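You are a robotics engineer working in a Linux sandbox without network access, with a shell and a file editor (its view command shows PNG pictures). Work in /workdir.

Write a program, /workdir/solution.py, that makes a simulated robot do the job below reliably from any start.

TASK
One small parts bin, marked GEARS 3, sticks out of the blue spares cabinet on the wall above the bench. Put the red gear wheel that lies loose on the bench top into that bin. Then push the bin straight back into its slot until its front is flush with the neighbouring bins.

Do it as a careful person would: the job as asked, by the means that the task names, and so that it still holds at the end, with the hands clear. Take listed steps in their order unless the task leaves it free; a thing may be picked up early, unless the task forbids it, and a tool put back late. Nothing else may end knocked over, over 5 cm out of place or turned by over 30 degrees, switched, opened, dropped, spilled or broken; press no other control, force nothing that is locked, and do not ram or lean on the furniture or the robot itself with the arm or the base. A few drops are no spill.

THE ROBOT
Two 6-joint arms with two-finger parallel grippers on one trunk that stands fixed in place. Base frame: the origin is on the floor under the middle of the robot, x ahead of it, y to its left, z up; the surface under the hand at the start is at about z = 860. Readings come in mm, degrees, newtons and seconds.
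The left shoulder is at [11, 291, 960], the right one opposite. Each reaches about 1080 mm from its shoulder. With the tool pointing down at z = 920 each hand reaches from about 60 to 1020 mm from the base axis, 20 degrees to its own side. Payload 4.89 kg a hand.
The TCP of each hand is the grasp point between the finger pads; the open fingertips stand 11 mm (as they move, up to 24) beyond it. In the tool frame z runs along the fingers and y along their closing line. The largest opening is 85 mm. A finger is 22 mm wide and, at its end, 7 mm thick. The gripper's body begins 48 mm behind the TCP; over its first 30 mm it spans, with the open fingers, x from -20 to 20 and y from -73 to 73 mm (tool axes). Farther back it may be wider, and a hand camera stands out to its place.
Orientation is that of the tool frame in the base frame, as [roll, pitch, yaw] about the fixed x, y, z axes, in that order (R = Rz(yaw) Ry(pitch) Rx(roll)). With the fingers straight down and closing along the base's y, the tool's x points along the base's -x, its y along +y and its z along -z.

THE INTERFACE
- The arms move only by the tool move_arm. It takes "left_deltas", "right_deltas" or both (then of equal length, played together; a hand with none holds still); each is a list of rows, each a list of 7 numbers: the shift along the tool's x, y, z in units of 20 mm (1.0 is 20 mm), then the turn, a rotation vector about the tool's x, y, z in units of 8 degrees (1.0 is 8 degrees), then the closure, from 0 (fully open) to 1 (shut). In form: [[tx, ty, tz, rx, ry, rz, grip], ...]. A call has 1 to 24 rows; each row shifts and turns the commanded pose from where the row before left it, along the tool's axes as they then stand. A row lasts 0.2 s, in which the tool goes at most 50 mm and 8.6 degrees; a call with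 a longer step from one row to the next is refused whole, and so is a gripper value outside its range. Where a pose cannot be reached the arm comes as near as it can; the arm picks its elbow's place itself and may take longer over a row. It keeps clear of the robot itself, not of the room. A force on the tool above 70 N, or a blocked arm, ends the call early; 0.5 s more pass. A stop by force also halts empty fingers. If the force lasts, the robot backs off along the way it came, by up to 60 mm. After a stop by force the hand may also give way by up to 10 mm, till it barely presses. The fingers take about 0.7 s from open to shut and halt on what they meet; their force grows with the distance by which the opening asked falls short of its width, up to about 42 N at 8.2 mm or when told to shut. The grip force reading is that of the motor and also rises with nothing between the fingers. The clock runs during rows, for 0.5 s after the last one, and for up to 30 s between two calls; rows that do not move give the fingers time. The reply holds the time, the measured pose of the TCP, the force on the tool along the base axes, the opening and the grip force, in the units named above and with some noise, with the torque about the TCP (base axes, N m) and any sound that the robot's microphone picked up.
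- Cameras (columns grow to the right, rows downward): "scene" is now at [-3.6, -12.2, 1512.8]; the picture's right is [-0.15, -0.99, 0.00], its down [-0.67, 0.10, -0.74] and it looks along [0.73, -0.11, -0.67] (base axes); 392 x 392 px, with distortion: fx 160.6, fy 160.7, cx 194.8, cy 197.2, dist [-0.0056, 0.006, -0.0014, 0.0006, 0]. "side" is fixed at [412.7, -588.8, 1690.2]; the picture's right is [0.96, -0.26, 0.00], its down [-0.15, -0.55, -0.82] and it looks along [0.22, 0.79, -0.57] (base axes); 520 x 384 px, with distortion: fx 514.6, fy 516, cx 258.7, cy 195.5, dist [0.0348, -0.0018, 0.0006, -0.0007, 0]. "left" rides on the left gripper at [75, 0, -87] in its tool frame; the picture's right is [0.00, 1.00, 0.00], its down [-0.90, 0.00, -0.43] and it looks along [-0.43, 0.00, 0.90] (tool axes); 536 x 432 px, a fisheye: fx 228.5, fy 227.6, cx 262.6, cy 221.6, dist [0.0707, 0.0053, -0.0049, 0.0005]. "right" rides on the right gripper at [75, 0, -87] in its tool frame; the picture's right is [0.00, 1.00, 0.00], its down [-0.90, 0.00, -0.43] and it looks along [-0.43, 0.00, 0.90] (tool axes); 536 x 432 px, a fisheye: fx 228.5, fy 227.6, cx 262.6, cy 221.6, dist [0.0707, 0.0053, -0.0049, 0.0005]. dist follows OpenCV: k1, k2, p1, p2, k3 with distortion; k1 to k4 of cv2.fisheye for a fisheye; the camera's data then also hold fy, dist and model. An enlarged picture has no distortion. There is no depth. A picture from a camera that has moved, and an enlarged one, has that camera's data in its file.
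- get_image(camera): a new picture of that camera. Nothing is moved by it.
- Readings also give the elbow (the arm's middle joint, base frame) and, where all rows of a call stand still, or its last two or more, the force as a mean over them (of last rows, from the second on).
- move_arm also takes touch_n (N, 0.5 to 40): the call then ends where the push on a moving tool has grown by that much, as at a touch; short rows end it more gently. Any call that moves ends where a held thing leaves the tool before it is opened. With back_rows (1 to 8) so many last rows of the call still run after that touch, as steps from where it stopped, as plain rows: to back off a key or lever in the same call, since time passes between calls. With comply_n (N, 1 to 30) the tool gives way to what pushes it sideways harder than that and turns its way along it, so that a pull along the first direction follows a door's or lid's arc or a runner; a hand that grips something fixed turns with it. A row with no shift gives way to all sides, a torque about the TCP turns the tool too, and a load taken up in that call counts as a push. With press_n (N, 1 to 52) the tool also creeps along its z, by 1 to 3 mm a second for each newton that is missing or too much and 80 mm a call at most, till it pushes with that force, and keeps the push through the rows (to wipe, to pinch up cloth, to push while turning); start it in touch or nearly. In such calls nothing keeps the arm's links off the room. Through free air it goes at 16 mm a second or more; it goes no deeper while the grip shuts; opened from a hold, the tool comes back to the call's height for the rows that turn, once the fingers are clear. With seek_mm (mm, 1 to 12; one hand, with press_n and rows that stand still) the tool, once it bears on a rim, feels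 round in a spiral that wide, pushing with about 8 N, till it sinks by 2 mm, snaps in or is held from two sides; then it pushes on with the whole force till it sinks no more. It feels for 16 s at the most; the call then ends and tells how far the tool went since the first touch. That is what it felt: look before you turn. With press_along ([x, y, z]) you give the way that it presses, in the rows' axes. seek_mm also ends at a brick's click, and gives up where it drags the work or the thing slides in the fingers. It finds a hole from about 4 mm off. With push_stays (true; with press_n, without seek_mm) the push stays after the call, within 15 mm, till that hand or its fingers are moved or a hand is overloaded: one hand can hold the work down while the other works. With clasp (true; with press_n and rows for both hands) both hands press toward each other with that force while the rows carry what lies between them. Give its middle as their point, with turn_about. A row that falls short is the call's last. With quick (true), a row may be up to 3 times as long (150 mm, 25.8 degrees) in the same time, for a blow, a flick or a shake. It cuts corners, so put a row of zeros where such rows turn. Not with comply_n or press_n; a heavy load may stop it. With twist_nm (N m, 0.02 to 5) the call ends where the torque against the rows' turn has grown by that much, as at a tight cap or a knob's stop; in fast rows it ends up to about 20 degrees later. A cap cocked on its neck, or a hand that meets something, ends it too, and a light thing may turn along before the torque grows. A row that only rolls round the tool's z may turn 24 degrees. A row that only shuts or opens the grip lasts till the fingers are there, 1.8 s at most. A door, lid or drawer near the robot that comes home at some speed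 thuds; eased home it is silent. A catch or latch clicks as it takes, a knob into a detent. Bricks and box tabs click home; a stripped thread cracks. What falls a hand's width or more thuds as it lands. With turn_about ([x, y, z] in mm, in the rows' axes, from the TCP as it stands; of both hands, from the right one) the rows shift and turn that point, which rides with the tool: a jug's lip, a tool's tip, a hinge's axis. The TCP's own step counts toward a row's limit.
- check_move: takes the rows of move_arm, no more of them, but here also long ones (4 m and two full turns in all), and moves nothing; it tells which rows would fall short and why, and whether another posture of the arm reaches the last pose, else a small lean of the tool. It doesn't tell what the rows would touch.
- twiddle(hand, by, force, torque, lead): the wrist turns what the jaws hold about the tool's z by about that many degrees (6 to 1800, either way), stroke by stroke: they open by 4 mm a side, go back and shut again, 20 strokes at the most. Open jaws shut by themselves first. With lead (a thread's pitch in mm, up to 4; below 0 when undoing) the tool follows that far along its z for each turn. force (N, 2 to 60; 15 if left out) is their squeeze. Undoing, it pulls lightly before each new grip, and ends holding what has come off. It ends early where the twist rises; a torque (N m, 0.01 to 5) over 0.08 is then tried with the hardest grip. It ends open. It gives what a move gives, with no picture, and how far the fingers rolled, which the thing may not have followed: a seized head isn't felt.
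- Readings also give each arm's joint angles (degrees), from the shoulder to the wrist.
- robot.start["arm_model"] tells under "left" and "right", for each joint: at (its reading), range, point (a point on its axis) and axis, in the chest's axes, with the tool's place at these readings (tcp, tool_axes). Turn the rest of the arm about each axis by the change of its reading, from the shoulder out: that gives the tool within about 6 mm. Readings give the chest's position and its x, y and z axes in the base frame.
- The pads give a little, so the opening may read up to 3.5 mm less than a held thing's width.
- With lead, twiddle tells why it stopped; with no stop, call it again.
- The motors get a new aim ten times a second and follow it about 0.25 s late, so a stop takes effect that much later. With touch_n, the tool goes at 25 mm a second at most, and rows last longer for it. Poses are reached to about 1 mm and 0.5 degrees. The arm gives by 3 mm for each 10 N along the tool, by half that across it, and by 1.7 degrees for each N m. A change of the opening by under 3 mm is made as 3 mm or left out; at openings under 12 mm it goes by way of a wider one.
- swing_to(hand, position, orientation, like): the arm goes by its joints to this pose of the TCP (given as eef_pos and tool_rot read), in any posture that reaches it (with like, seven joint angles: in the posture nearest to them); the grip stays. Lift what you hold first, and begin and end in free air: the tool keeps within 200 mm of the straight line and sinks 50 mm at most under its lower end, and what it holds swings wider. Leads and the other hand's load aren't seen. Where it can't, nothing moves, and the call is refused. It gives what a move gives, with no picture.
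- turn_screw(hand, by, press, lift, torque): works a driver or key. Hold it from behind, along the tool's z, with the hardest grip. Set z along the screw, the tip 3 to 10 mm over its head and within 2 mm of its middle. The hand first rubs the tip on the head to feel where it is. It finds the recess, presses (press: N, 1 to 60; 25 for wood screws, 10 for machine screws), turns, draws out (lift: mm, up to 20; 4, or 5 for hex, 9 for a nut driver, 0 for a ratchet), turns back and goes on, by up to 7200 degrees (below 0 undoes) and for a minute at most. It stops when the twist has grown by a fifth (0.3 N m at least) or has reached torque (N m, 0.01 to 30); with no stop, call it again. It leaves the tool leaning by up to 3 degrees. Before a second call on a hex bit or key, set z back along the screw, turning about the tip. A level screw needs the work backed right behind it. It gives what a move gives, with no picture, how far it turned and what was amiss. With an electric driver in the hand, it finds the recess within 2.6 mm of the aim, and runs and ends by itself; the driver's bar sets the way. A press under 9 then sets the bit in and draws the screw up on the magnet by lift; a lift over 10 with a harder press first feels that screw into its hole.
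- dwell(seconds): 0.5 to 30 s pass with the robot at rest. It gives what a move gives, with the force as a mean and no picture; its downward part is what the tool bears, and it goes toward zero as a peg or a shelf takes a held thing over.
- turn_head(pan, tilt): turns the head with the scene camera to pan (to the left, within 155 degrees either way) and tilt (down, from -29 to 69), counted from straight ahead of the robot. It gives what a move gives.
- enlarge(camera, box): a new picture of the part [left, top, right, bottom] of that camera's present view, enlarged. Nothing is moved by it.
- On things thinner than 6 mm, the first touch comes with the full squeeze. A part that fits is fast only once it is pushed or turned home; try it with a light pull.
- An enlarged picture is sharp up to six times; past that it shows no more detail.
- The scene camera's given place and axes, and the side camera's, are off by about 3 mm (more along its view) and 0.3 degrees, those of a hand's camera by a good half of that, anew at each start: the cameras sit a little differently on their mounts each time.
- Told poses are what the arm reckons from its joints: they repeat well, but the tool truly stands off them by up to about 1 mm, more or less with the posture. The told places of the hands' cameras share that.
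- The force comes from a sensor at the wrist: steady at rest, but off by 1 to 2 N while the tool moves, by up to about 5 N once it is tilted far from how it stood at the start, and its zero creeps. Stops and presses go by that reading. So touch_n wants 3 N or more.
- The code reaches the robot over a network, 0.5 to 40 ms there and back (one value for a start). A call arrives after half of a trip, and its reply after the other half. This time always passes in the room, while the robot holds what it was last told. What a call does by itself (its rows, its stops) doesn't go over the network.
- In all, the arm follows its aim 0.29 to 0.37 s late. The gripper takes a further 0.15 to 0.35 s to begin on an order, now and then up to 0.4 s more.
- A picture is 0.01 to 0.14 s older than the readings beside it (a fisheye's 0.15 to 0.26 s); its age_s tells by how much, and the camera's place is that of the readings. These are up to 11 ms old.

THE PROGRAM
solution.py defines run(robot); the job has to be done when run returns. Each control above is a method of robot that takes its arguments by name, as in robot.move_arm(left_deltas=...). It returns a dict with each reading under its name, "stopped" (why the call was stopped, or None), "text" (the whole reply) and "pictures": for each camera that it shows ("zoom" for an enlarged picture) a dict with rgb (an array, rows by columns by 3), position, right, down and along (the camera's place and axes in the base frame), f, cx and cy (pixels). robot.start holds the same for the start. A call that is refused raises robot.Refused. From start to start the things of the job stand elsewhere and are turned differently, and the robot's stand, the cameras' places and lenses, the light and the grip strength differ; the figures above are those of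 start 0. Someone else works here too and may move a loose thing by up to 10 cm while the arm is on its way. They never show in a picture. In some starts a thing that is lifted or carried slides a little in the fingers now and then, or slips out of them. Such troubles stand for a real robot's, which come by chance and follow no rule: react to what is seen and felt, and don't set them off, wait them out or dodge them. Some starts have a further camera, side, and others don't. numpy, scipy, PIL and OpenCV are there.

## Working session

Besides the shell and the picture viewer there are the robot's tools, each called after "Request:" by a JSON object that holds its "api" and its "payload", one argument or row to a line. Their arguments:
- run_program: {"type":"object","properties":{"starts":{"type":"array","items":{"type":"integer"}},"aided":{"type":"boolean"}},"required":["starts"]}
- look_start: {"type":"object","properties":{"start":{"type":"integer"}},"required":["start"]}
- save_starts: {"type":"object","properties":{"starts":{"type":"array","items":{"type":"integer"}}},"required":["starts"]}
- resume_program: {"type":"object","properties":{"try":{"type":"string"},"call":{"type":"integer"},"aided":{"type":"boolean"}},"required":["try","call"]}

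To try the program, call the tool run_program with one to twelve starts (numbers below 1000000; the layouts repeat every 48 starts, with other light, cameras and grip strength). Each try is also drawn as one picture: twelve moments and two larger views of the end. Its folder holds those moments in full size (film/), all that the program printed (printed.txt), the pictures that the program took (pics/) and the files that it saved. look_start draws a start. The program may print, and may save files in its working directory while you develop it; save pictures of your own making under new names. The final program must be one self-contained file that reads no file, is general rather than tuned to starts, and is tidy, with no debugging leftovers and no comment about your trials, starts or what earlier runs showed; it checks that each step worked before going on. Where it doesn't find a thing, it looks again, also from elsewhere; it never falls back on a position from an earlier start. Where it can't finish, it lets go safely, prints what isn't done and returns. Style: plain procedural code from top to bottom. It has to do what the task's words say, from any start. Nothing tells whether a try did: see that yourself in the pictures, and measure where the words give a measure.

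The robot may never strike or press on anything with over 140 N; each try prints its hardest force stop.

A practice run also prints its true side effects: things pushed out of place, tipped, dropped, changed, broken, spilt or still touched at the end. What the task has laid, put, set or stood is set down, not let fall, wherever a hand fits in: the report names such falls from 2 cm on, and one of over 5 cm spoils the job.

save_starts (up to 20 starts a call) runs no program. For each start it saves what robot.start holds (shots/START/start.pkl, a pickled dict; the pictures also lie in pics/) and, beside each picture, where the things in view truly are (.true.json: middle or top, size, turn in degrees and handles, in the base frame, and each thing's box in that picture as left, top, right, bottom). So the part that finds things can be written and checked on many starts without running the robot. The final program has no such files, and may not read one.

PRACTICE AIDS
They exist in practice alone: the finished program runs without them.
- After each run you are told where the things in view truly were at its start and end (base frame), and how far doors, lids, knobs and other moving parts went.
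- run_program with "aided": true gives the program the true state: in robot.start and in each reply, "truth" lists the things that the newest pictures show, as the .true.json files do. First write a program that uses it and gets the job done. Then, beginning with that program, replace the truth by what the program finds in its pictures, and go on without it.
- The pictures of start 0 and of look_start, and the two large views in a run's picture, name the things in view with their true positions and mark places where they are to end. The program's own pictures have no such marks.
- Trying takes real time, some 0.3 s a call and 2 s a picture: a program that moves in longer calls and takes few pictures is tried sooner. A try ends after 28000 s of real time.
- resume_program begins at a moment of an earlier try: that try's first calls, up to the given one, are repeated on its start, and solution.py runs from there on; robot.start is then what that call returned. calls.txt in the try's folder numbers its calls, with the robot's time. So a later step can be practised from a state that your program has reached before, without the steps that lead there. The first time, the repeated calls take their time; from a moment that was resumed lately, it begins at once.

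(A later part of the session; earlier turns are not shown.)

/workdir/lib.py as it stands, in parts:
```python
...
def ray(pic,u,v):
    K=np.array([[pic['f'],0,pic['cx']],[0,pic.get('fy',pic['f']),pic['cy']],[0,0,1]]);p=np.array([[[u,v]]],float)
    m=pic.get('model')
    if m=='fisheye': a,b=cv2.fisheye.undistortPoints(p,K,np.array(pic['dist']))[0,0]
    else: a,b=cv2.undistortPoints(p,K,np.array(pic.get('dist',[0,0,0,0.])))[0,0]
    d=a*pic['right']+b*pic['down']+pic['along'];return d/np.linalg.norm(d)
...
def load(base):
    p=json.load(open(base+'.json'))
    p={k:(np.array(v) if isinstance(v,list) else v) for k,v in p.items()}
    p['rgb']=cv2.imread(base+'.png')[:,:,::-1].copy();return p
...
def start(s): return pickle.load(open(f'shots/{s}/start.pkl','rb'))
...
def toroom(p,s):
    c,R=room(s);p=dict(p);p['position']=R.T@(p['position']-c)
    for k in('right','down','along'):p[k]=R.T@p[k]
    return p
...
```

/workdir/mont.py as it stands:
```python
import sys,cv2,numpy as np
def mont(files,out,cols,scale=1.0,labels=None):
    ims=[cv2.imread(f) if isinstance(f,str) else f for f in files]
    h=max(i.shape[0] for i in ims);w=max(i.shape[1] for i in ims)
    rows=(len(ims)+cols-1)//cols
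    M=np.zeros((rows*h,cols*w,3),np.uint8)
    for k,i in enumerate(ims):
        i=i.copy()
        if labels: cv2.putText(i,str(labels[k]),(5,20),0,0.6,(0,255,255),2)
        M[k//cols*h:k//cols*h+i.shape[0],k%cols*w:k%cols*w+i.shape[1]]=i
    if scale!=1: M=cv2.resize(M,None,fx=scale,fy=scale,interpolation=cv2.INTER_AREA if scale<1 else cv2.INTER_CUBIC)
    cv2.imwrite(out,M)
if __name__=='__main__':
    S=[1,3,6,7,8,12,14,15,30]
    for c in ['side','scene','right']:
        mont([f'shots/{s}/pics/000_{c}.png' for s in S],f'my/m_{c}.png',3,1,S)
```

```bash
cd /workdir; for s in 5 18 17; do echo == $s; grep -v '^left\|^right\|^chest\|^head\|^clock' runs/007_start$s/printed.txt | head -22 | cut -c1-170; done; python3 - <<'E'
from lib import *
f=sorted(glob.glob('runs/007_start5/pics/*.png'))[4:]
print(f)
g=sorted(glob.glob('runs/007_start18/pics/*.png'))[4:]
f=[f[i] for i in (0,1,3,4,6,7,11,12,16)]+g[:3]
mont(f,'my/a.png',3,1,[x[9:] for x in f])
E
```

```text
== 5
[-586.5  329.9 1299.8] [381.5, -71.7, 1370.9] [0.3, -0.1, 0.2] 85.1 0.1 None 3.1 []
[-402.  -131.4 1060.1] [484.0, -11.4, 1083.6] [0.6, -0.6, -0.8] 44.4 0.0 None 6.3 []
[-401.8 -130.6  875.1] [484.2, -10.6, 898.6] [0.5, -0.1, 0.4] 44.4 0.0 None 8.7 []
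    [([-402.0, -131.0, 864.0], 0, [860.0, 868.0], None), ([-30.0, 0.0, 1151.0], None, None, 100.0)]
[-401.6 -130.8  858.5] [484.3, -10.8, 882.0] [0.1, -0.2, 0.3] 44.4 0.0 stopped in row 11 (right hand): the force on the tool changed by as much as was asked; the commande
stopped in row 11 (right hand): the force on the tool changed by as much as was asked; the commanded pose now lies on the row's line, as far along as the tool got
[-402.7 -131.   860.3] [483.3, -11.0, 883.8] [0.5, 0.6, -0.1] 44.4 0.1 None 12.7 []
grip [483.4, -10.8, 883.9] [-0.1, 0.7, -0.3] 23.5 30.1 None 14.5 []
    [([-402.0, -131.0, 864.0], 0, [860.0, 868.0], None), ([-30.0, 0.0, 1151.0], None, None, 100.0)]
[-402.2 -131.5 1100.7] [483.8, -11.5, 1124.2] [-0.1, 0.6, -0.7] 23.5 30.2 None 17.2 []
    [([-402.0, -132.0, 1104.0], 0, [1100.0, 1108.0], None), ([-30.0, 0.0, 1151.0], None, None, 100.0)]
[-2.4930e+02 -8.0000e-01  1.2057e+03] [621.6, 119.2, 1223.7] [4.1, 0.0, -2.3] 23.5 30.3 None 19.8 []
[-7.4100e+01 -2.0000e-01  1.2046e+03] [796.8, 119.8, 1222.6] [4.5, 0.4, -2.4] 23.5 30.0 None 22.0 []
    [([-76.0, 0.0, 1208.0], 40, [1194.0, 1221.0], None), ([-30.0, 0.0, 1151.0], None, None, 100.0)]
[-4.5100e+01  2.0000e-01  1.1721e+03] [825.8, 120.3, 1190.1] [4.4, 0.7, -2.2] 23.5 29.1 None 23.5 []
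    [([-47.0, 0.0, 1175.0], 40, [1161.0, 1189.0], None), ([-30.0, 0.0, 1151.0], None, None, 100.0)]
[ -31.4    0.  1167.9] [839.5, 120.0, 1185.9] [4.4, 0.5, -3.0] 23.5 30.3 None 25.5 []
[-3.2500e+01  1.0000e-01  1.1544e+03] [838.4, 120.1, 1172.4] [4.1, 1.5, -1.4] 23.5 29.9 stopped in row 12 (right hand): the force on the tool changed by as much as was as
    [([-34.0, 0.0, 1158.0], 40, [1144.0, 1171.0], None), ([-30.0, 0.0, 1151.0], None, None, 100.0)]
[-3.2500e+01  2.0000e-01  1.1564e+03] [838.4, 120.2, 1174.4] [4.1, 0.5, -2.2] 23.5 29.7 None 29.7 []
grip [838.4, 120.2, 1174.4] [4.4, 0.4, -3.0] 27.5 0.1 None 31.3 []
    [([-21.0, 0.0, 1145.0], 0, [1141.0, 1149.0], None), ([-30.0, 0.0, 1151.0], None, None, 100.0)]
== 18
[-585.5  330.3 1299.7] [379.4, -81.1, 1398.2] [-0.5, 0.2, -0.9] 85.3 0.0 None 3.0 []
[-352.8 -119.1 1063.9] [525.1, 0.8, 1086.0] [0.6, 0.0, 0.1] 43.9 0.1 None 6.5 []
[-351.9 -119.2  878.5] [526.1, 0.8, 900.6] [-0.2, -0.7, -0.4] 43.9 0.0 None 8.9 []
    [([-357.0, -119.0, 864.0], 0, [860.0, 868.0], None), ([-30.0, 0.0, 1151.0], None, None, 100.0)]
[-351.9 -119.1  875.6] [526.1, 0.9, 897.7] [-0.4, 0.6, 0.5] 43.9 0.0 stopped in row 4 (right hand): the force on the tool changed by as much as was asked; the commanded p
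stopped in row 4 (right hand): the force on the tool changed by as much as was asked; the commanded pose now lies on the row's line, as far along as the tool got
[-351.6 -119.7  874.5] [526.2, 0.8, 896.5] [-0.2, -0.9, 20.4] 45.4 4.0 None 11.5 []
grip [524.0, 2.8, 899.2] [-6.2, 3.5, 26.3] 0.0 22.8 None 13.3 []
    [([-357.0, -119.0, 864.0], 0, [860.0, 868.0], None), ([-30.0, 0.0, 1151.0], None, None, 100.0)]
[-347.9 -124.4 1091.1] [530.5, -4.8, 1113.3] [0.2, 0.5, -0.3] 0.0 22.6 None 16.0 []
    [([-357.0, -119.0, 864.0], 0, [860.0, 868.0], None), ([-30.0, 0.0, 1151.0], None, None, 100.0)]
[-2.5000e+02  1.0000e-01  1.2045e+03] [620.9, 120.1, 1222.5] [0.7, -0.4, 1.3] 0.0 22.8 None 18.4 []
[ -74.1   -1.4 1205.1] [796.8, 118.6, 1223.1] [0.6, -0.4, 0.7] 0.0 22.8 None 20.6 []
    [([-357.0, -119.0, 864.0], 0, [860.0, 868.0], None), ([-30.0, 0.0, 1151.0], None, None, 100.0)]
[-4.5000e+01  6.0000e-01  1.1725e+03] [825.9, 120.6, 1190.5] [0.6, 0.0, 1.1] 0.0 22.9 None 22.1 []
    [([-357.0, -119.0, 864.0], 0, [860.0, 868.0], None), ([-30.0, 0.0, 1151.0], None, None, 100.0)]
[-3.1800e+01 -6.0000e-01  1.1673e+03] [839.1, 119.4, 1185.3] [0.3, 0.3, 0.6] 0.0 23.2 None 24.2 []
[-3.1700e+01 -6.0000e-01  1.1494e+03] [839.2, 119.4, 1167.4] [0.0, -0.7, 2.0] 0.0 24.1 stopped in row 16 (right hand): the force on the tool changed by as much as was ask
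    [([-357.0, -119.0, 864.0], 0, [860.0, 868.0], None), ([-30.0, 0.0, 1151.0], None, None, 100.0)]
[-3.1700e+01 -4.0000e-01  1.1514e+03] [839.2, 119.6, 1169.4] [0.6, -0.4, 1.0] 0.0 23.3 None 29.2 []
grip [838.0, 119.6, 1173.6] [2.0, 1.7, 7.8] 26.6 0.1 None 31.1 []
    [([-357.0, -119.0, 864.0], 0, [860.0, 868.0], None), ([-30.0, 0.0, 1151.0], None, None, 100.0)]
== 17
[-585.9  330.6 1300.6] [372.3, -110.9, 1371.5] [0.0, 0.0, 0.1] 85.2 0.0 None 3.1 []
[-438.4 -116.1 1064.9] [435.8, 4.0, 1085.2] [-0.7, 0.6, 1.6] 44.4 0.0 None 6.4 []
[-437.8 -113.7  881.5] [436.5, 6.2, 901.9] [-0.8, 0.3, 1.2] 44.4 0.1 None 8.8 []
    [([-443.0, -115.0, 864.0], 0, [860.0, 868.0], None), ([-30.0, 0.0, 1151.0], None, None, 100.0)]
[-437.9 -114.   864.9] [436.3, 6.0, 885.3] [-0.3, 0.3, 2.3] 44.4 0.1 stopped in row 12 (right hand): the force on the tool changed by as much as was asked; the commanded 
stopped in row 12 (right hand): the force on the tool changed by as much as was asked; the commanded pose now lies on the row's line, as far along as the tool got
[-438.  -115.2  865.6] [436.2, 4.8, 886.0] [-0.6, 0.4, 1.4] 44.4 0.1 None 13.0 []
grip [436.2, 4.6, 887.1] [-0.3, 0.6, 1.8] 24.0 21.3 None 14.9 []
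    [([-443.0, -115.0, 864.0], 0, [860.0, 868.0], None), ([-30.0, 0.0, 1151.0], None, None, 100.0)]
[-437.2 -114.6 1105. ] [437.0, 5.4, 1125.4] [-0.6, 0.5, 1.1] 24.0 20.7 None 17.6 []
    [([-442.0, -114.0, 1102.0], 0, [1098.0, 1106.0], None), ([-30.0, 0.0, 1151.0], None, None, 100.0)]
[-2.4970e+02 -3.0000e-01  1.2045e+03] [621.2, 119.8, 1222.5] [-0.7, 0.5, 1.1] 24.0 21.0 None 20.2 []
[-7.3100e+01 -3.0000e-01  1.2044e+03] [797.8, 119.8, 1222.4] [-1.2, 0.7, 1.2] 24.0 20.8 None 22.5 []
    [([-77.0, 1.0, 1201.0], 10, [1194.0, 1208.0], None), ([-30.0, 0.0, 1151.0], None, None, 100.0)]
[-4.5800e+01  1.0000e-01  1.1716e+03] [825.1, 120.0, 1189.6] [-1.2, 0.8, 1.5] 24.0 21.0 None 24.0 []
    [([-50.0, 1.0, 1168.0], 10, [1161.0, 1175.0], None), ([-30.0, 0.0, 1151.0], None, None, 100.0)]
[ -32.2    0.  1168. ] [838.7, 120.0, 1186.0] [-1.0, 0.6, 1.2] 24.0 21.1 None 26.3 []
[-3.2400e+01 -1.0000e-01  1.1556e+03] [838.5, 119.9, 1173.6] [-1.1, 0.6, 1.9] 24.0 20.5 stopped in row 12 (right hand): the force on the tool changed by as much as was as
    [([-37.0, 1.0, 1152.0], 10, [1145.0, 1159.0], None), ([-30.0, 0.0, 1151.0], None, None, 100.2)]
[ -32.1   -0.  1157.4] [838.8, 120.0, 1175.4] [-0.8, 0.2, 1.2] 24.0 20.8 None 30.6 []
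grip [838.8, 120.0, 1175.4] [-0.8, 0.1, 1.3] 26.9 0.1 None 32.2 []
    [([-36.0, 1.0, 1145.0], 0, [1141.0, 1149.0], None), ([-30.0, 0.0, 1151.0], None, None, 100.2)]
['runs/007_start5/pics/005_right.png', 'runs/007_start5/pics/010_right.png', 'runs/007_start5/pics/013_right.png', 'runs/007_start5/pics/016_right.png', 'runs/007_start5/pics/017_zoom.png', 'runs/007_start5/pics/020_right.png', 'runs/007_start5/pics/023_right.png', 'runs/007_start5/pics/024_zoom.png', 'runs/007_start5/pics/028_right.png', 'runs/007_start5/pics/030_right.png', 'runs/007_start5/pics/031_zoom.png', 'runs/007_start5/pics/034_right.png', 'runs/007_start5/pics/037_right.png', 'runs/007_start5/pics/040_right.png', 'runs/007_start5/pics/046_right.png', 'runs/007_start5/pics/047_zoom.png', 'runs/007_start5/pics/051_right.png', 'runs/007_start5/pics/052_zoom.png']
```

View /workdir/my/a.png

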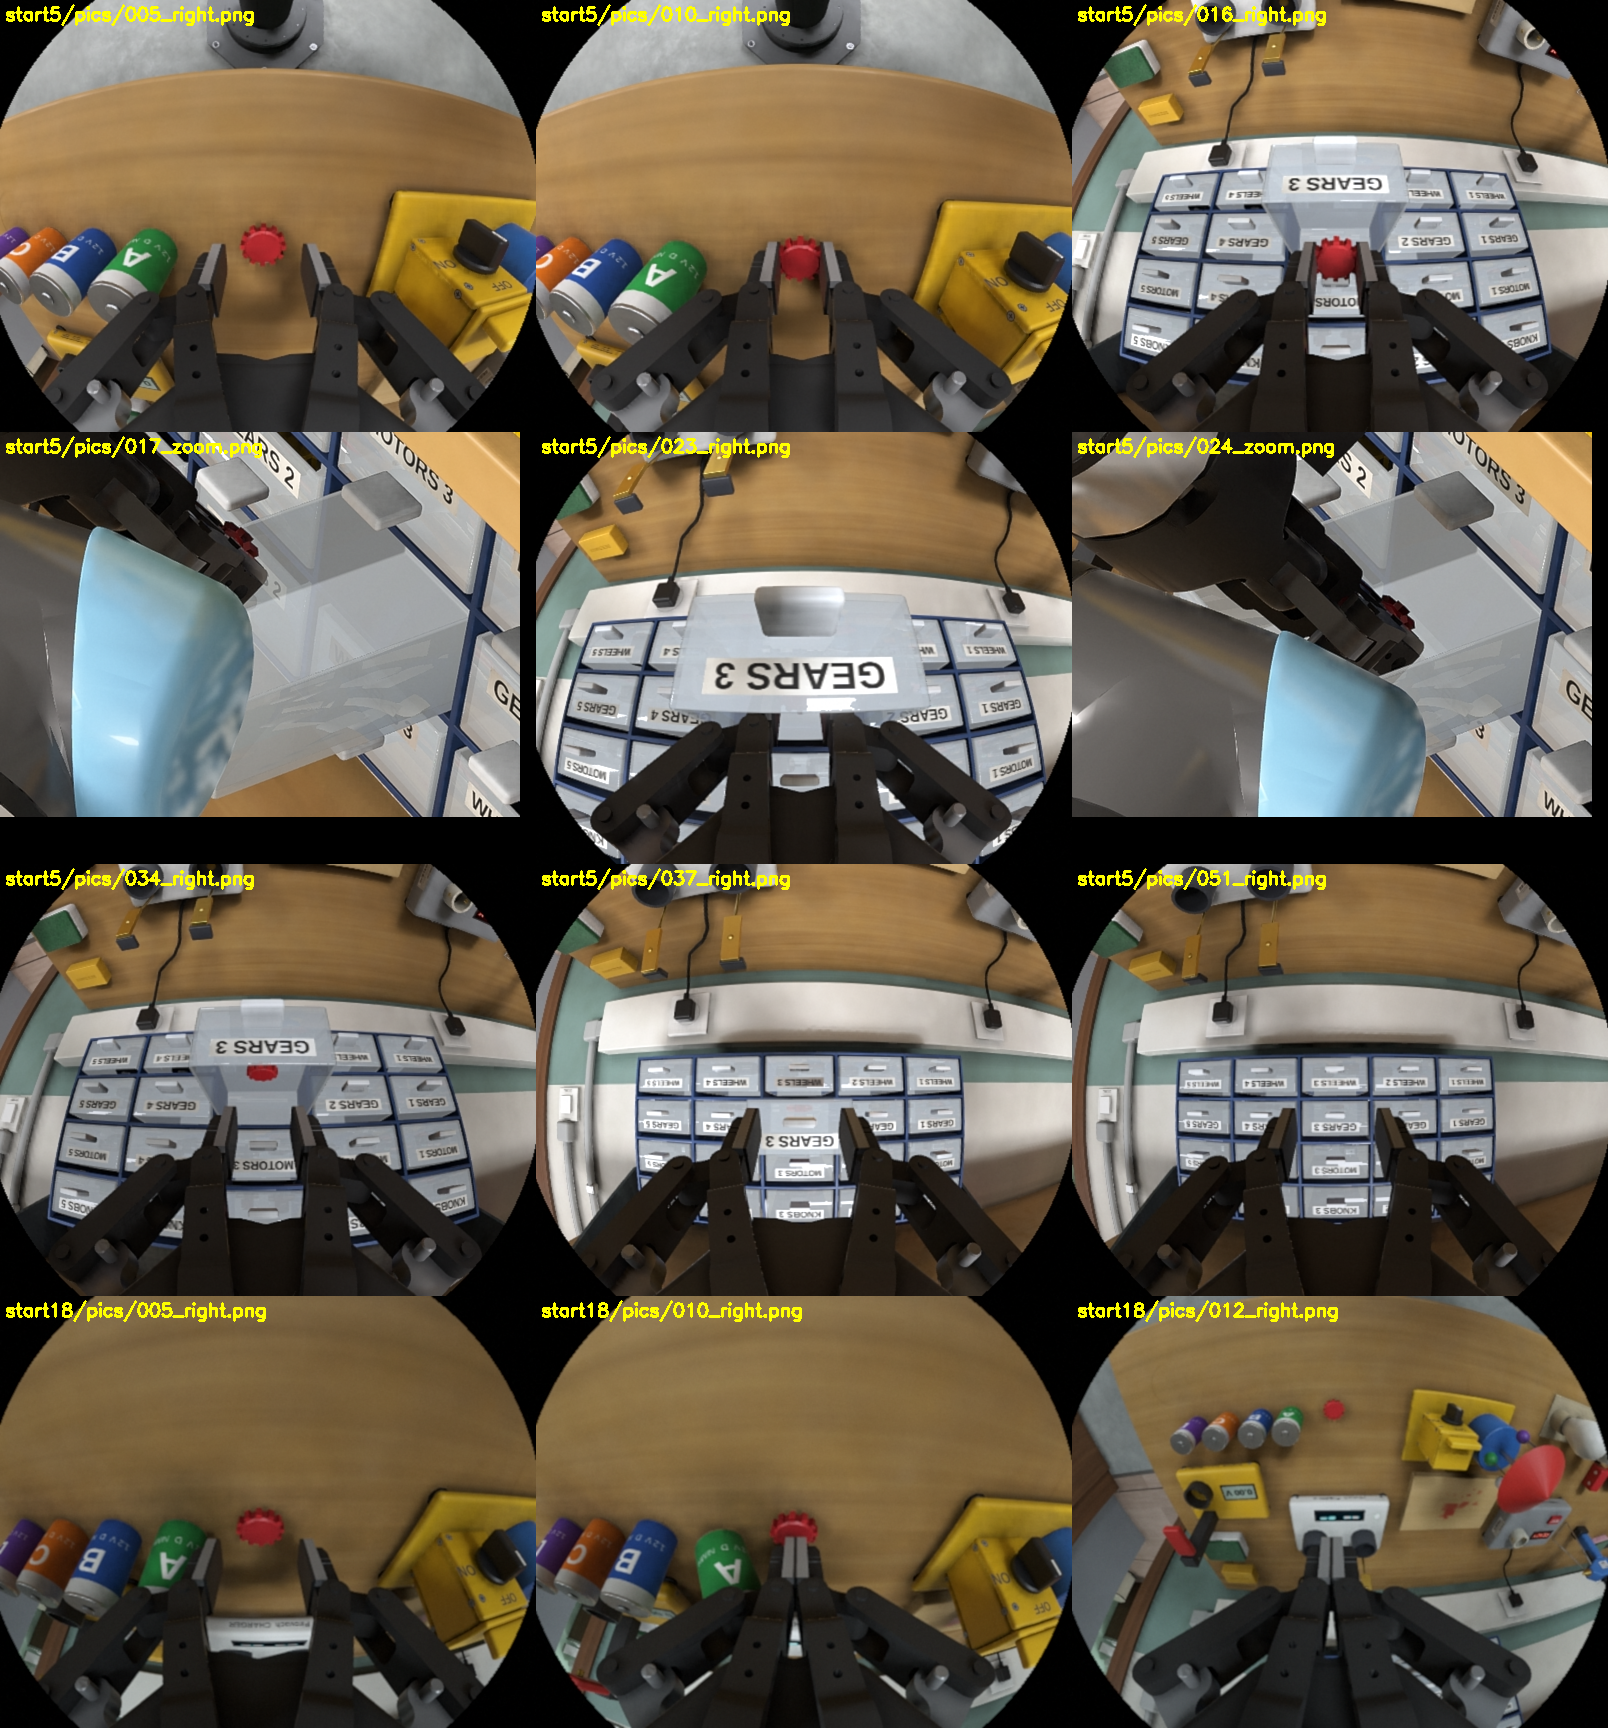

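```bash
cd /workdir; mkdir -p src; cat > src/a_head.py <<'E'
"""Put the loose red gear wheel into the GEARS 3 bin, then push the bin flush.

Everything is planned in the room frame, which is found from the cabinet's blue grid: its origin is on the
floor under the middle of the cabinet's front, x points into the wall, y to the left and z up.
A pose is [x, y, z, yaw, pitch, roll] of the fingertips in that frame (mm, degrees). With all angles zero the
fingers point down and close along y; pitch swings the fingertips forward, away from the hand's camera.
"""
from types import SimpleNamespace

import cv2
import numpy as np
from scipy import ndimage, optimize
from scipy.spatial.transform import Rotation

# The furniture, in the room frame.
BENCH_Z = 860.0
CLUTTER_TOP = 1075.0
BAR_Y = 92.0 * np.arange(-2.5, 3)
BAR_Z = 1079.0 + 56.0 * np.arange(5)
LABEL_Z = 1170.0
BIN_FLOOR, BIN_RIM = 1141.0, 1181.0
FURNITURE = np.array([
    [[-22, -235, 1075], [150, 235, 1307]],      # cabinet with its pull tabs
    [[-146, -425, 1398], [150, 2500, 1800]],    # shelf with what stands on it
    [[-100, -345, 1290], [150, -305, 1400]],    # shelf bracket
    [[70, -3000, 0], [500, 3000, 2500]],        # wall with its trunking
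    [[-122, -43, 1135], [0, 43, 1183]],         # the open bin
], float)
VOXEL = 5.0
BENCH_LOW = np.array([-520.0, -465.0, BENCH_Z + 5])
BENCH_HIGH = np.array([145.0, 700.0, CLUTTER_TOP])

# The robot.
HANDS = ("left", "right")
DOWN = np.diag([-1.0, 1.0, -1.0])
UPPER_ARM, FOREARM, WRIST_SIDE, WRIST_LINK, TOOL_LENGTH = 425.0, 392.0, 134.0, 100.0, 242.0
TIP = 23.5                                      # fingertips beyond the TCP when they hold the gear
CAMERA_OFFSET = 75.0
HEAD_RADIUS = 110.0
# Balls (x, y, z, radius; tool frame) that cover the hand at the opening for picking. Each has a twin at -y.
HALF_HAND = np.array([
    [5, 28, 13, 8], [-5, 28, 13, 8], [5, 29, 0, 9], [-5, 29, 0, 9], [5, 30, -14, 10], [-5, 30, -14, 10],
    [0, 42, -29, 13], [0, 48, -45, 14], [0, 53, -61, 14], [0, 56, -76, 14], [0, 22, -35, 18], [0, 20, -60, 22],
    [0, 25, -85, 22], [24, 10, -115, 15], [-24, 10, -115, 15], [10, 24, -115, 15], [-10, 24, -115, 15],
    [-44, 12, -97, 16], [-44, 12, -115, 16], [81, 4, -102, 20], [55, 1, -118, 12],
    [0, 1, -145, 41], [0, 1, -175, 43], [0, 1, -210, 41], [0, 1, -242, 42], [0, 1, -278, 45]], float)
HAND_BALLS = np.vstack([HALF_HAND, HALF_HAND * [1, -1, 1, 1]])

# The job.
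GEAR_SPAN = 24.7                                # longest extent of the gear's outline, seen from anywhere
WIDE, PICK_OPENING, RELEASE_OPENING, PUSH_OPENING = 85.0, 42.0, 30.0, 46.0
TRAVEL_Z = 1120.0


class Trouble(Exception):
    """A step cannot be done, and the job has to end."""
E
cat > src/b_geom.py <<'E'


# ---------------------------------------------------------------- frames and arm geometry

def pose(x, y, z, yaw=0.0, pitch=0.0):
    return np.array([x, y, z, yaw, pitch, 0.0])


def turn_z(degrees):
    return Rotation.from_euler("z", degrees, degrees=True).as_matrix()


def to_base(room, points):
    """Room points in the base frame; room is the frame's [x, y, z, yaw]."""
    return np.asarray(points) @ turn_z(room[3]).T + room[:3]


def to_room(room, points):
    return (np.asarray(points) - room[:3]) @ turn_z(room[3])


def tool_axes(poses):
    return Rotation.from_euler("ZYX", poses[..., 3:] * [1, -1, 1], degrees=True).as_matrix() @ DOWN


def tool_frames(room, poses):
    """TCP positions and tool axes of these poses, in the base frame."""
    axes = turn_z(room[3]) @ tool_axes(poses)
    return to_base(room, poses[:, :3]) - TIP * axes[:, :, 2], axes


def side_of(hand):
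    return 1.0 if hand == "left" else -1.0


def other_hand(hand):
    return "right" if hand == "left" else "left"


def pose_now(job, hand):
    """The measured pose, with its yaw counted on the turn that the wrist joint is really on."""
    axes = Rotation.from_euler("xyz", job.reading[hand + "_tool_rot"], degrees=True).as_matrix()
    tip = to_room(job.room, job.reading[hand + "_eef_pos"] + TIP * axes[:, 2])
    yaw, pitch, roll = Rotation.from_matrix(axes @ DOWN).as_euler("ZYX", degrees=True)
    joints = job.reading[hand + "_joint angles"]
    yaw += 360 * round((side_of(hand) * (joints[6] - joints[0]) - yaw) / 360)
    return np.array([*tip, yaw - job.room[3], -pitch, roll])


def trace(waypoints, step=30.0, turn=7.0):
    """Poses on the straight lines through the waypoints, at most step mm and turn degrees apart."""
    poses = [waypoints[0][None]]
    for a, b in zip(waypoints, waypoints[1:]):
        count = max(1, np.linalg.norm(b[:3] - a[:3]) / step, np.abs(b[3:] - a[3:]).sum() / turn)
        poses.append(np.linspace(a, b, int(np.ceil(count)) + 1)[1:])
    return np.vstack(poses)


def arm_balls(job, hand, poses):
    """Elbow-up inverse kinematics: (in reach or not, centres in the room frame, radii) of balls over the arm."""
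    def dot(a, b):
        return (a * b).sum(-1, keepdims=True)

    tcp, axes = tool_frames(job.room, poses)
    foot = np.add(job.reading["chest position"], job.robot.start["arm_model"][hand]["point"][0])
    mirror = np.array([1.0, -side_of(hand), 1.0])
    up = np.array([0.0, 0.0, 1.0])
    tool_x, tool_z = axes[:, :, 0] * mirror, axes[:, :, 2] * mirror
    wrist = (tcp - foot) * mirror - TOOL_LENGTH * tool_z
    spread = np.maximum(np.hypot(wrist[:, 0], wrist[:, 1]), WRIST_SIDE)
    heading = np.arctan2(wrist[:, 1], wrist[:, 0]) - np.arcsin(WRIST_SIDE / spread)
    ahead = np.stack([np.cos(heading), np.sin(heading), 0 * heading], -1)
    across = np.cross(up, ahead)
    link = np.cross(tool_z, across)
    link /= np.linalg.norm(link, axis=1, keepdims=True) + 1e-9
    inner = wrist - WRIST_LINK * link
    out, high = dot(inner, ahead), dot(inner, up)
    bend = np.arccos(np.clip((out ** 2 + high ** 2 - UPPER_ARM ** 2 - FOREARM ** 2) / (2 * UPPER_ARM * FOREARM), -1, 1))
    lift = np.arctan2(out, high) - np.arctan2(FOREARM * np.sin(bend), UPPER_ARM + FOREARM * np.cos(bend))
    roll = np.arctan2(dot(link, np.cross(tool_z, tool_x)), -dot(link, tool_x))[:, 0]
    usual_roll = heading + side_of(hand) * np.radians(poses[:, 3] + job.room[3])
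    roll += 2 * np.pi * np.round((usual_roll - roll) / (2 * np.pi))
    in_reach = ((np.abs(np.degrees(bend[:, 0]) - 85) < 69) & (np.abs(np.degrees(roll)) < 168)
                & (np.abs(dot(tool_z, across)[:, 0]) < 0.93) & (spread > 220))

    elbow = UPPER_ARM * (np.sin(lift) * ahead + np.cos(lift) * up)
    forearm_end = inner - WRIST_SIDE * across
    links = [(inner + t * link, 44) for t in (50, 0, -30)] + [(inner - t * across, 46) for t in (50, 100, 150)]
    links += [(elbow + t * (forearm_end - elbow), 48) for t in np.linspace(0.15, 0.88, 6)]
    links += [(elbow, 70), (elbow + 70 * across, 65)]
    links += [(t * elbow + WRIST_SIDE * across, 70) for t in np.linspace(0, 1, 5)]
    arm = np.stack([centre for centre, _ in links], 1) * mirror + foot
    gripper = tcp[:, None] + np.einsum("nij,bj->nbi", axes, HAND_BALLS[:, :3])
    radii = np.concatenate([HAND_BALLS[:, 3], [radius for _, radius in links]])
    return in_reach, to_room(job.room, np.concatenate([gripper, arm], 1)), radii


def box_distance(points, low, high):
    return np.linalg.norm(np.maximum(np.maximum(low - points, points - high), 0), axis=-1)


def clearances(job, hand, waypoints, clutter=None, furniture=FURNITURE, step=30.0):
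    """The least gap of each ball of the arm on the way through the waypoints; very negative if out of reach.

    Without a map of the clutter, all the space just over the bench counts as taken.
    """
    in_reach, centres, radii = arm_balls(job, hand, trace(waypoints, step, 15.0)[1:])
    if not in_reach.all():
        return np.full(len(radii), -999.0)
    gaps = box_distance(centres, BENCH_LOW, BENCH_HIGH)
    if clutter is not None:
        cells = np.moveaxis((centres - BENCH_LOW) / VOXEL, -1, 0)
        mapped = ndimage.map_coordinates(clutter, cells, order=1, mode="nearest")
        gaps = np.where(gaps > 0, np.hypot(gaps, np.maximum(mapped, 0)), mapped)
    for low, high in furniture:
        gaps = np.minimum(gaps, box_distance(centres, low, high))
    post = to_room(job.room, np.zeros(3))[:2]
    gaps = np.minimum(gaps, np.linalg.norm(centres[..., :2] - post, axis=-1) - HEAD_RADIUS)
    return gaps.min(0) - radii


# ---------------------------------------------------------------- moving

def play(job, hand, rows, **options):
    """Play rows of shifts and turns at the hand's present grip. Tells why it was stopped, or None."""
    grip = 1 - job.opening[hand] / WIDE
    rows = [[*map(float, row), grip] for row in rows]
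    for first in range(0, len(rows), 24):
        job.reading = job.robot.move_arm(**{hand + "_deltas": rows[first:first + 24]}, **options)
        if job.reading["stopped"]:
            break
    return job.reading["stopped"]


def move(job, hand, target, step=30.0, **options):
    """Go straight to a pose, step mm a row. Tells why it was stopped, or None."""
    tcp, axes = tool_frames(job.room, trace([pose_now(job, hand), target], step))
    back = axes[:-1].transpose(0, 2, 1)
    shifts = np.einsum("nij,nj->ni", back, np.diff(tcp, axis=0)) / 20
    turns = Rotation.from_matrix(back @ axes[1:]).as_rotvec(degrees=True) / 8
    return play(job, hand, np.vstack([np.hstack([shifts, turns]), np.zeros((2, 6))]), **options)


def set_opening(job, hand, opening):
    job.opening[hand] = opening
    play(job, hand, np.zeros((3, 6)))


def route(job, hand, start, goal):
    """Waypoints of a free way over the clutter: direct if there is room, else round the front of the shelf."""
    def drawn_back(p, pitch):
        return pose(min(p[0], -290), p[1], max(p[2], TRAVEL_Z + 30), p[3], pitch)

    ways = [[goal],
            [drawn_back(goal, goal[4]), goal],
            [drawn_back(start, start[4]), drawn_back(goal, goal[4]), goal],
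            [drawn_back(start, start[4]), pose(-300, (start[1] + goal[1]) / 2, TRAVEL_Z + 30, goal[3], 15), goal]]
    for margin in (25, 10):
        for way in ways:
            if clearances(job, hand, [start] + way).min() > margin:
                return way
    return None


def travel(job, hand, goal):
    """Go to a pose through free air. Tells whether the hand got there."""
    way = route(job, hand, pose_now(job, hand), goal)
    if way is None or any(move(job, hand, waypoint) for waypoint in way):
        return False
    return np.abs(pose_now(job, hand) - goal).max() < 5


def park(job, hand):
    """Take a hand out to its own side, clear of the other arm and of the head camera's view."""
    for x, y in ((380, 500), (300, 500), (300, 420), (240, 560)):
        goal = pose(*to_room(job.room, [x, side_of(hand) * y, 1230]), yaw=-job.room[3])
        if np.abs(pose_now(job, hand) - goal).max() < 5 or travel(job, hand, goal):
            return
    raise Trouble(f"the {hand} hand cannot be moved aside")


# ---------------------------------------------------------------- pictures

def project(picture, points):
    """Pixel columns and rows of points in the base frame."""
    offset = np.asarray(points) - picture["position"]
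    x, y, z = offset @ picture["right"], offset @ picture["down"], offset @ picture["along"]
    k = picture.get("dist", np.zeros(5))
    if picture.get("model") == "fisheye":
        radius = np.hypot(x, y) + 1e-9
        angle = np.minimum(np.arctan2(radius, z), 1.5)
        scale = angle * np.polyval([*k[::-1], 1], angle ** 2) / radius
    else:
        z = np.maximum(z, 1.0)
        scale = np.polyval([k[1], k[0], 1], np.minimum((x * x + y * y) / (z * z), 4)) / z
    return np.stack([picture["cx"] + picture["f"] * scale * x,
                     picture["cy"] + picture.get("fy", picture["f"]) * scale * y], -1)


def sight_lines(picture, pixels):
    """Unit directions, in the base frame, in which these pixels look."""
    lens = np.array([[picture["f"], 0, picture["cx"]], [0, picture.get("fy", picture["f"]), picture["cy"]], [0, 0, 1]])
    undistort = cv2.fisheye.undistortPoints if picture.get("model") == "fisheye" else cv2.undistortPoints
    flat = undistort(np.array(pixels, float).reshape(-1, 1, 2), lens, np.array(picture.get("dist", np.zeros(5))))[:, 0]
    lines = flat @ np.array([picture["right"], picture["down"]]) + picture["along"]
    return lines / np.linalg.norm(lines, axis=1, keepdims=True)


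def sample(image, pixels):
    """Values of a one-channel image at pixel positions; zero outside it."""
    return ndimage.map_coordinates(image, [pixels[..., 1], pixels[..., 0]], order=1)


def photo(job, camera):
    return job.robot.get_image(camera=camera)["pictures"][camera]


def enlarged(job, camera, middle, half):
    """An enlarged picture of the square round a pixel, moved inside the camera's view if need be."""
    rows, columns = job.robot.start["pictures"][camera]["rgb"].shape[:2]
    half = int(min(half, rows // 2 - 1))
    column, row = (int(np.clip(at, half, size - half - 1)) for at, size in zip(middle, (columns, rows)))
    box = [column - half, row - half, column + half, row + half]
    return job.robot.enlarge(camera=camera, box=box)["pictures"]["zoom"]
E
cat > src/z_collect.py <<'E'

def run(robot):
    T={t['name']:t for t in robot.start['truth'] if t['name']!='gear wheel' or t['centre'][2]<1000}
    t=T['gears three drawer'];u=-np.array(t['axis']);u/=np.linalg.norm(u);c=np.array(t['centre'])+30*u
    room=np.array([c[0],c[1],0,np.degrees(np.arctan2(u[1],u[0]))])
    job=SimpleNamespace(robot=robot,reading=robot.start,room=room,opening={h:85. for h in HANDS})
    G=np.array(T['gear wheel']['centre']);g=to_room(room,G)
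    robot.turn_head(pan=0,tilt=22)
    s=robot.start['pictures']['scene']
    enlarged(job,'scene',(s['cx'],s['cy']),s['f']*0.55)
    for h in HANDS: enlarged(job,h,project(robot.start['pictures'][h],G),36)
    for h in HANDS: park(job,h)
    enlarged(job,'scene',(s['cx'],s['cy']),s['f']*0.55)
    h='left' if G[1]>0 else 'right'
    print(travel(job,h,pose(-240,0,1290,0,60)),job.reading[h+'_joint angles'])
    p=photo(job,h)
    enlarged(job,h,project(p,to_base(room,[0,0,1190])),145)
    enlarged(job,h,project(p,to_base(room,[0,0,1160])),80)
    for dx,dy,yaw in ((130,-150,80),(-80,-180,0),(-190,0,0),(-80,180,0),(130,150,-80),(0,0,0)):
        tip=g+[dx,dy,0]+turn_z(yaw)@[75,0,0]
        ok=travel(job,h,pose(min(tip[0],-240),tip[1],TRAVEL_Z,yaw))
        print(dx,dy,ok,job.reading['stopped'],end=';')
        if ok: p=photo(job,h)
    enlarged(job,h,project(p,G),36)
E
cat src/a_head.py src/b_geom.py src/z_collect.py > solution.py
python3 - <<'E'
from lib import *
import solution as S, numpy as np
from types import SimpleNamespace as NS
for s in (0,3,6,30):
    d=start(s);c,R=room(s);rm=np.array([*c,np.degrees(np.arctan2(R[1,0],R[0,0]))])
    job=NS(robot=NS(start=d),reading=d,room=rm)
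    for h in S.HANDS:
        p=S.pose_now(job,h);ok,C,r=S.arm_balls(job,h,p[None])
        print(s,h,p.round(),ok,S.to_base(rm,C[0,len(S.HAND_BALLS)+12]).round(),d[h+'_elbow'],S.clearances(job,h,[p,p]).min().round())
# bracket
log={n:p for n,p,t,r in pickle.load(open('runs/006_start8/log.pkl','rb'))}
a,b=toroom(log['shelf'],8),toroom(log['shelf2'],8)
d=ray(a,215,342);print(a['position']+d*(1401-a['position'][2])/d[2])
d=ray(b,213,137);print(b['position']+d*(144-b['position'][0])/d[0])
E
```

```text
0 left [-435.   96. 1347.    0.   -0.    0.] [ True] [   9.  439. 1382.] [6.9, 433.1, 1382.0] 115.0
0 right [-409. -161. 1368.    0.   -0.   -0.] [ True] [  90. -403. 1384.] [86.9, -397.1, 1384.0] 107.0
3 left [-517. -200. 1347.   45.   -0.    0.] [ True] [  91.  402. 1383.] [87.0, 394.9, 1383.2] 107.0
3 right [-353. -453. 1347.   45.   -0.   -0.] [ True] [ -49. -445. 1370.] [-50.9, -439.1, 1370.0] 111.0
6 left [-438.   52. 1382.   -0.   -0.    0.] [ True] [  28.  432. 1384.] [26.1, 425.0, 1384.0] 115.0
6 right [-274. -402. 1206.    0.   -0.    0.] [ True] [  32. -420. 1384.] [32.1, -412.9, 1384.1] 82.0
30 left [-444.   69.  977.    0.    3.  -21.] [ True] [-149.  420. 1330.] [-148.9, 413.3, 1330.1] -22.0
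30 right [-460. -406.  940.   -0.   -0.   -0.] [ True] [-144. -420. 1333.] [-143.1, -412.8, 1332.8] -22.0
[ -90.87861801 -335.83173017 1401.        ]
[ 144.         -346.77953219 1277.87023957]
```

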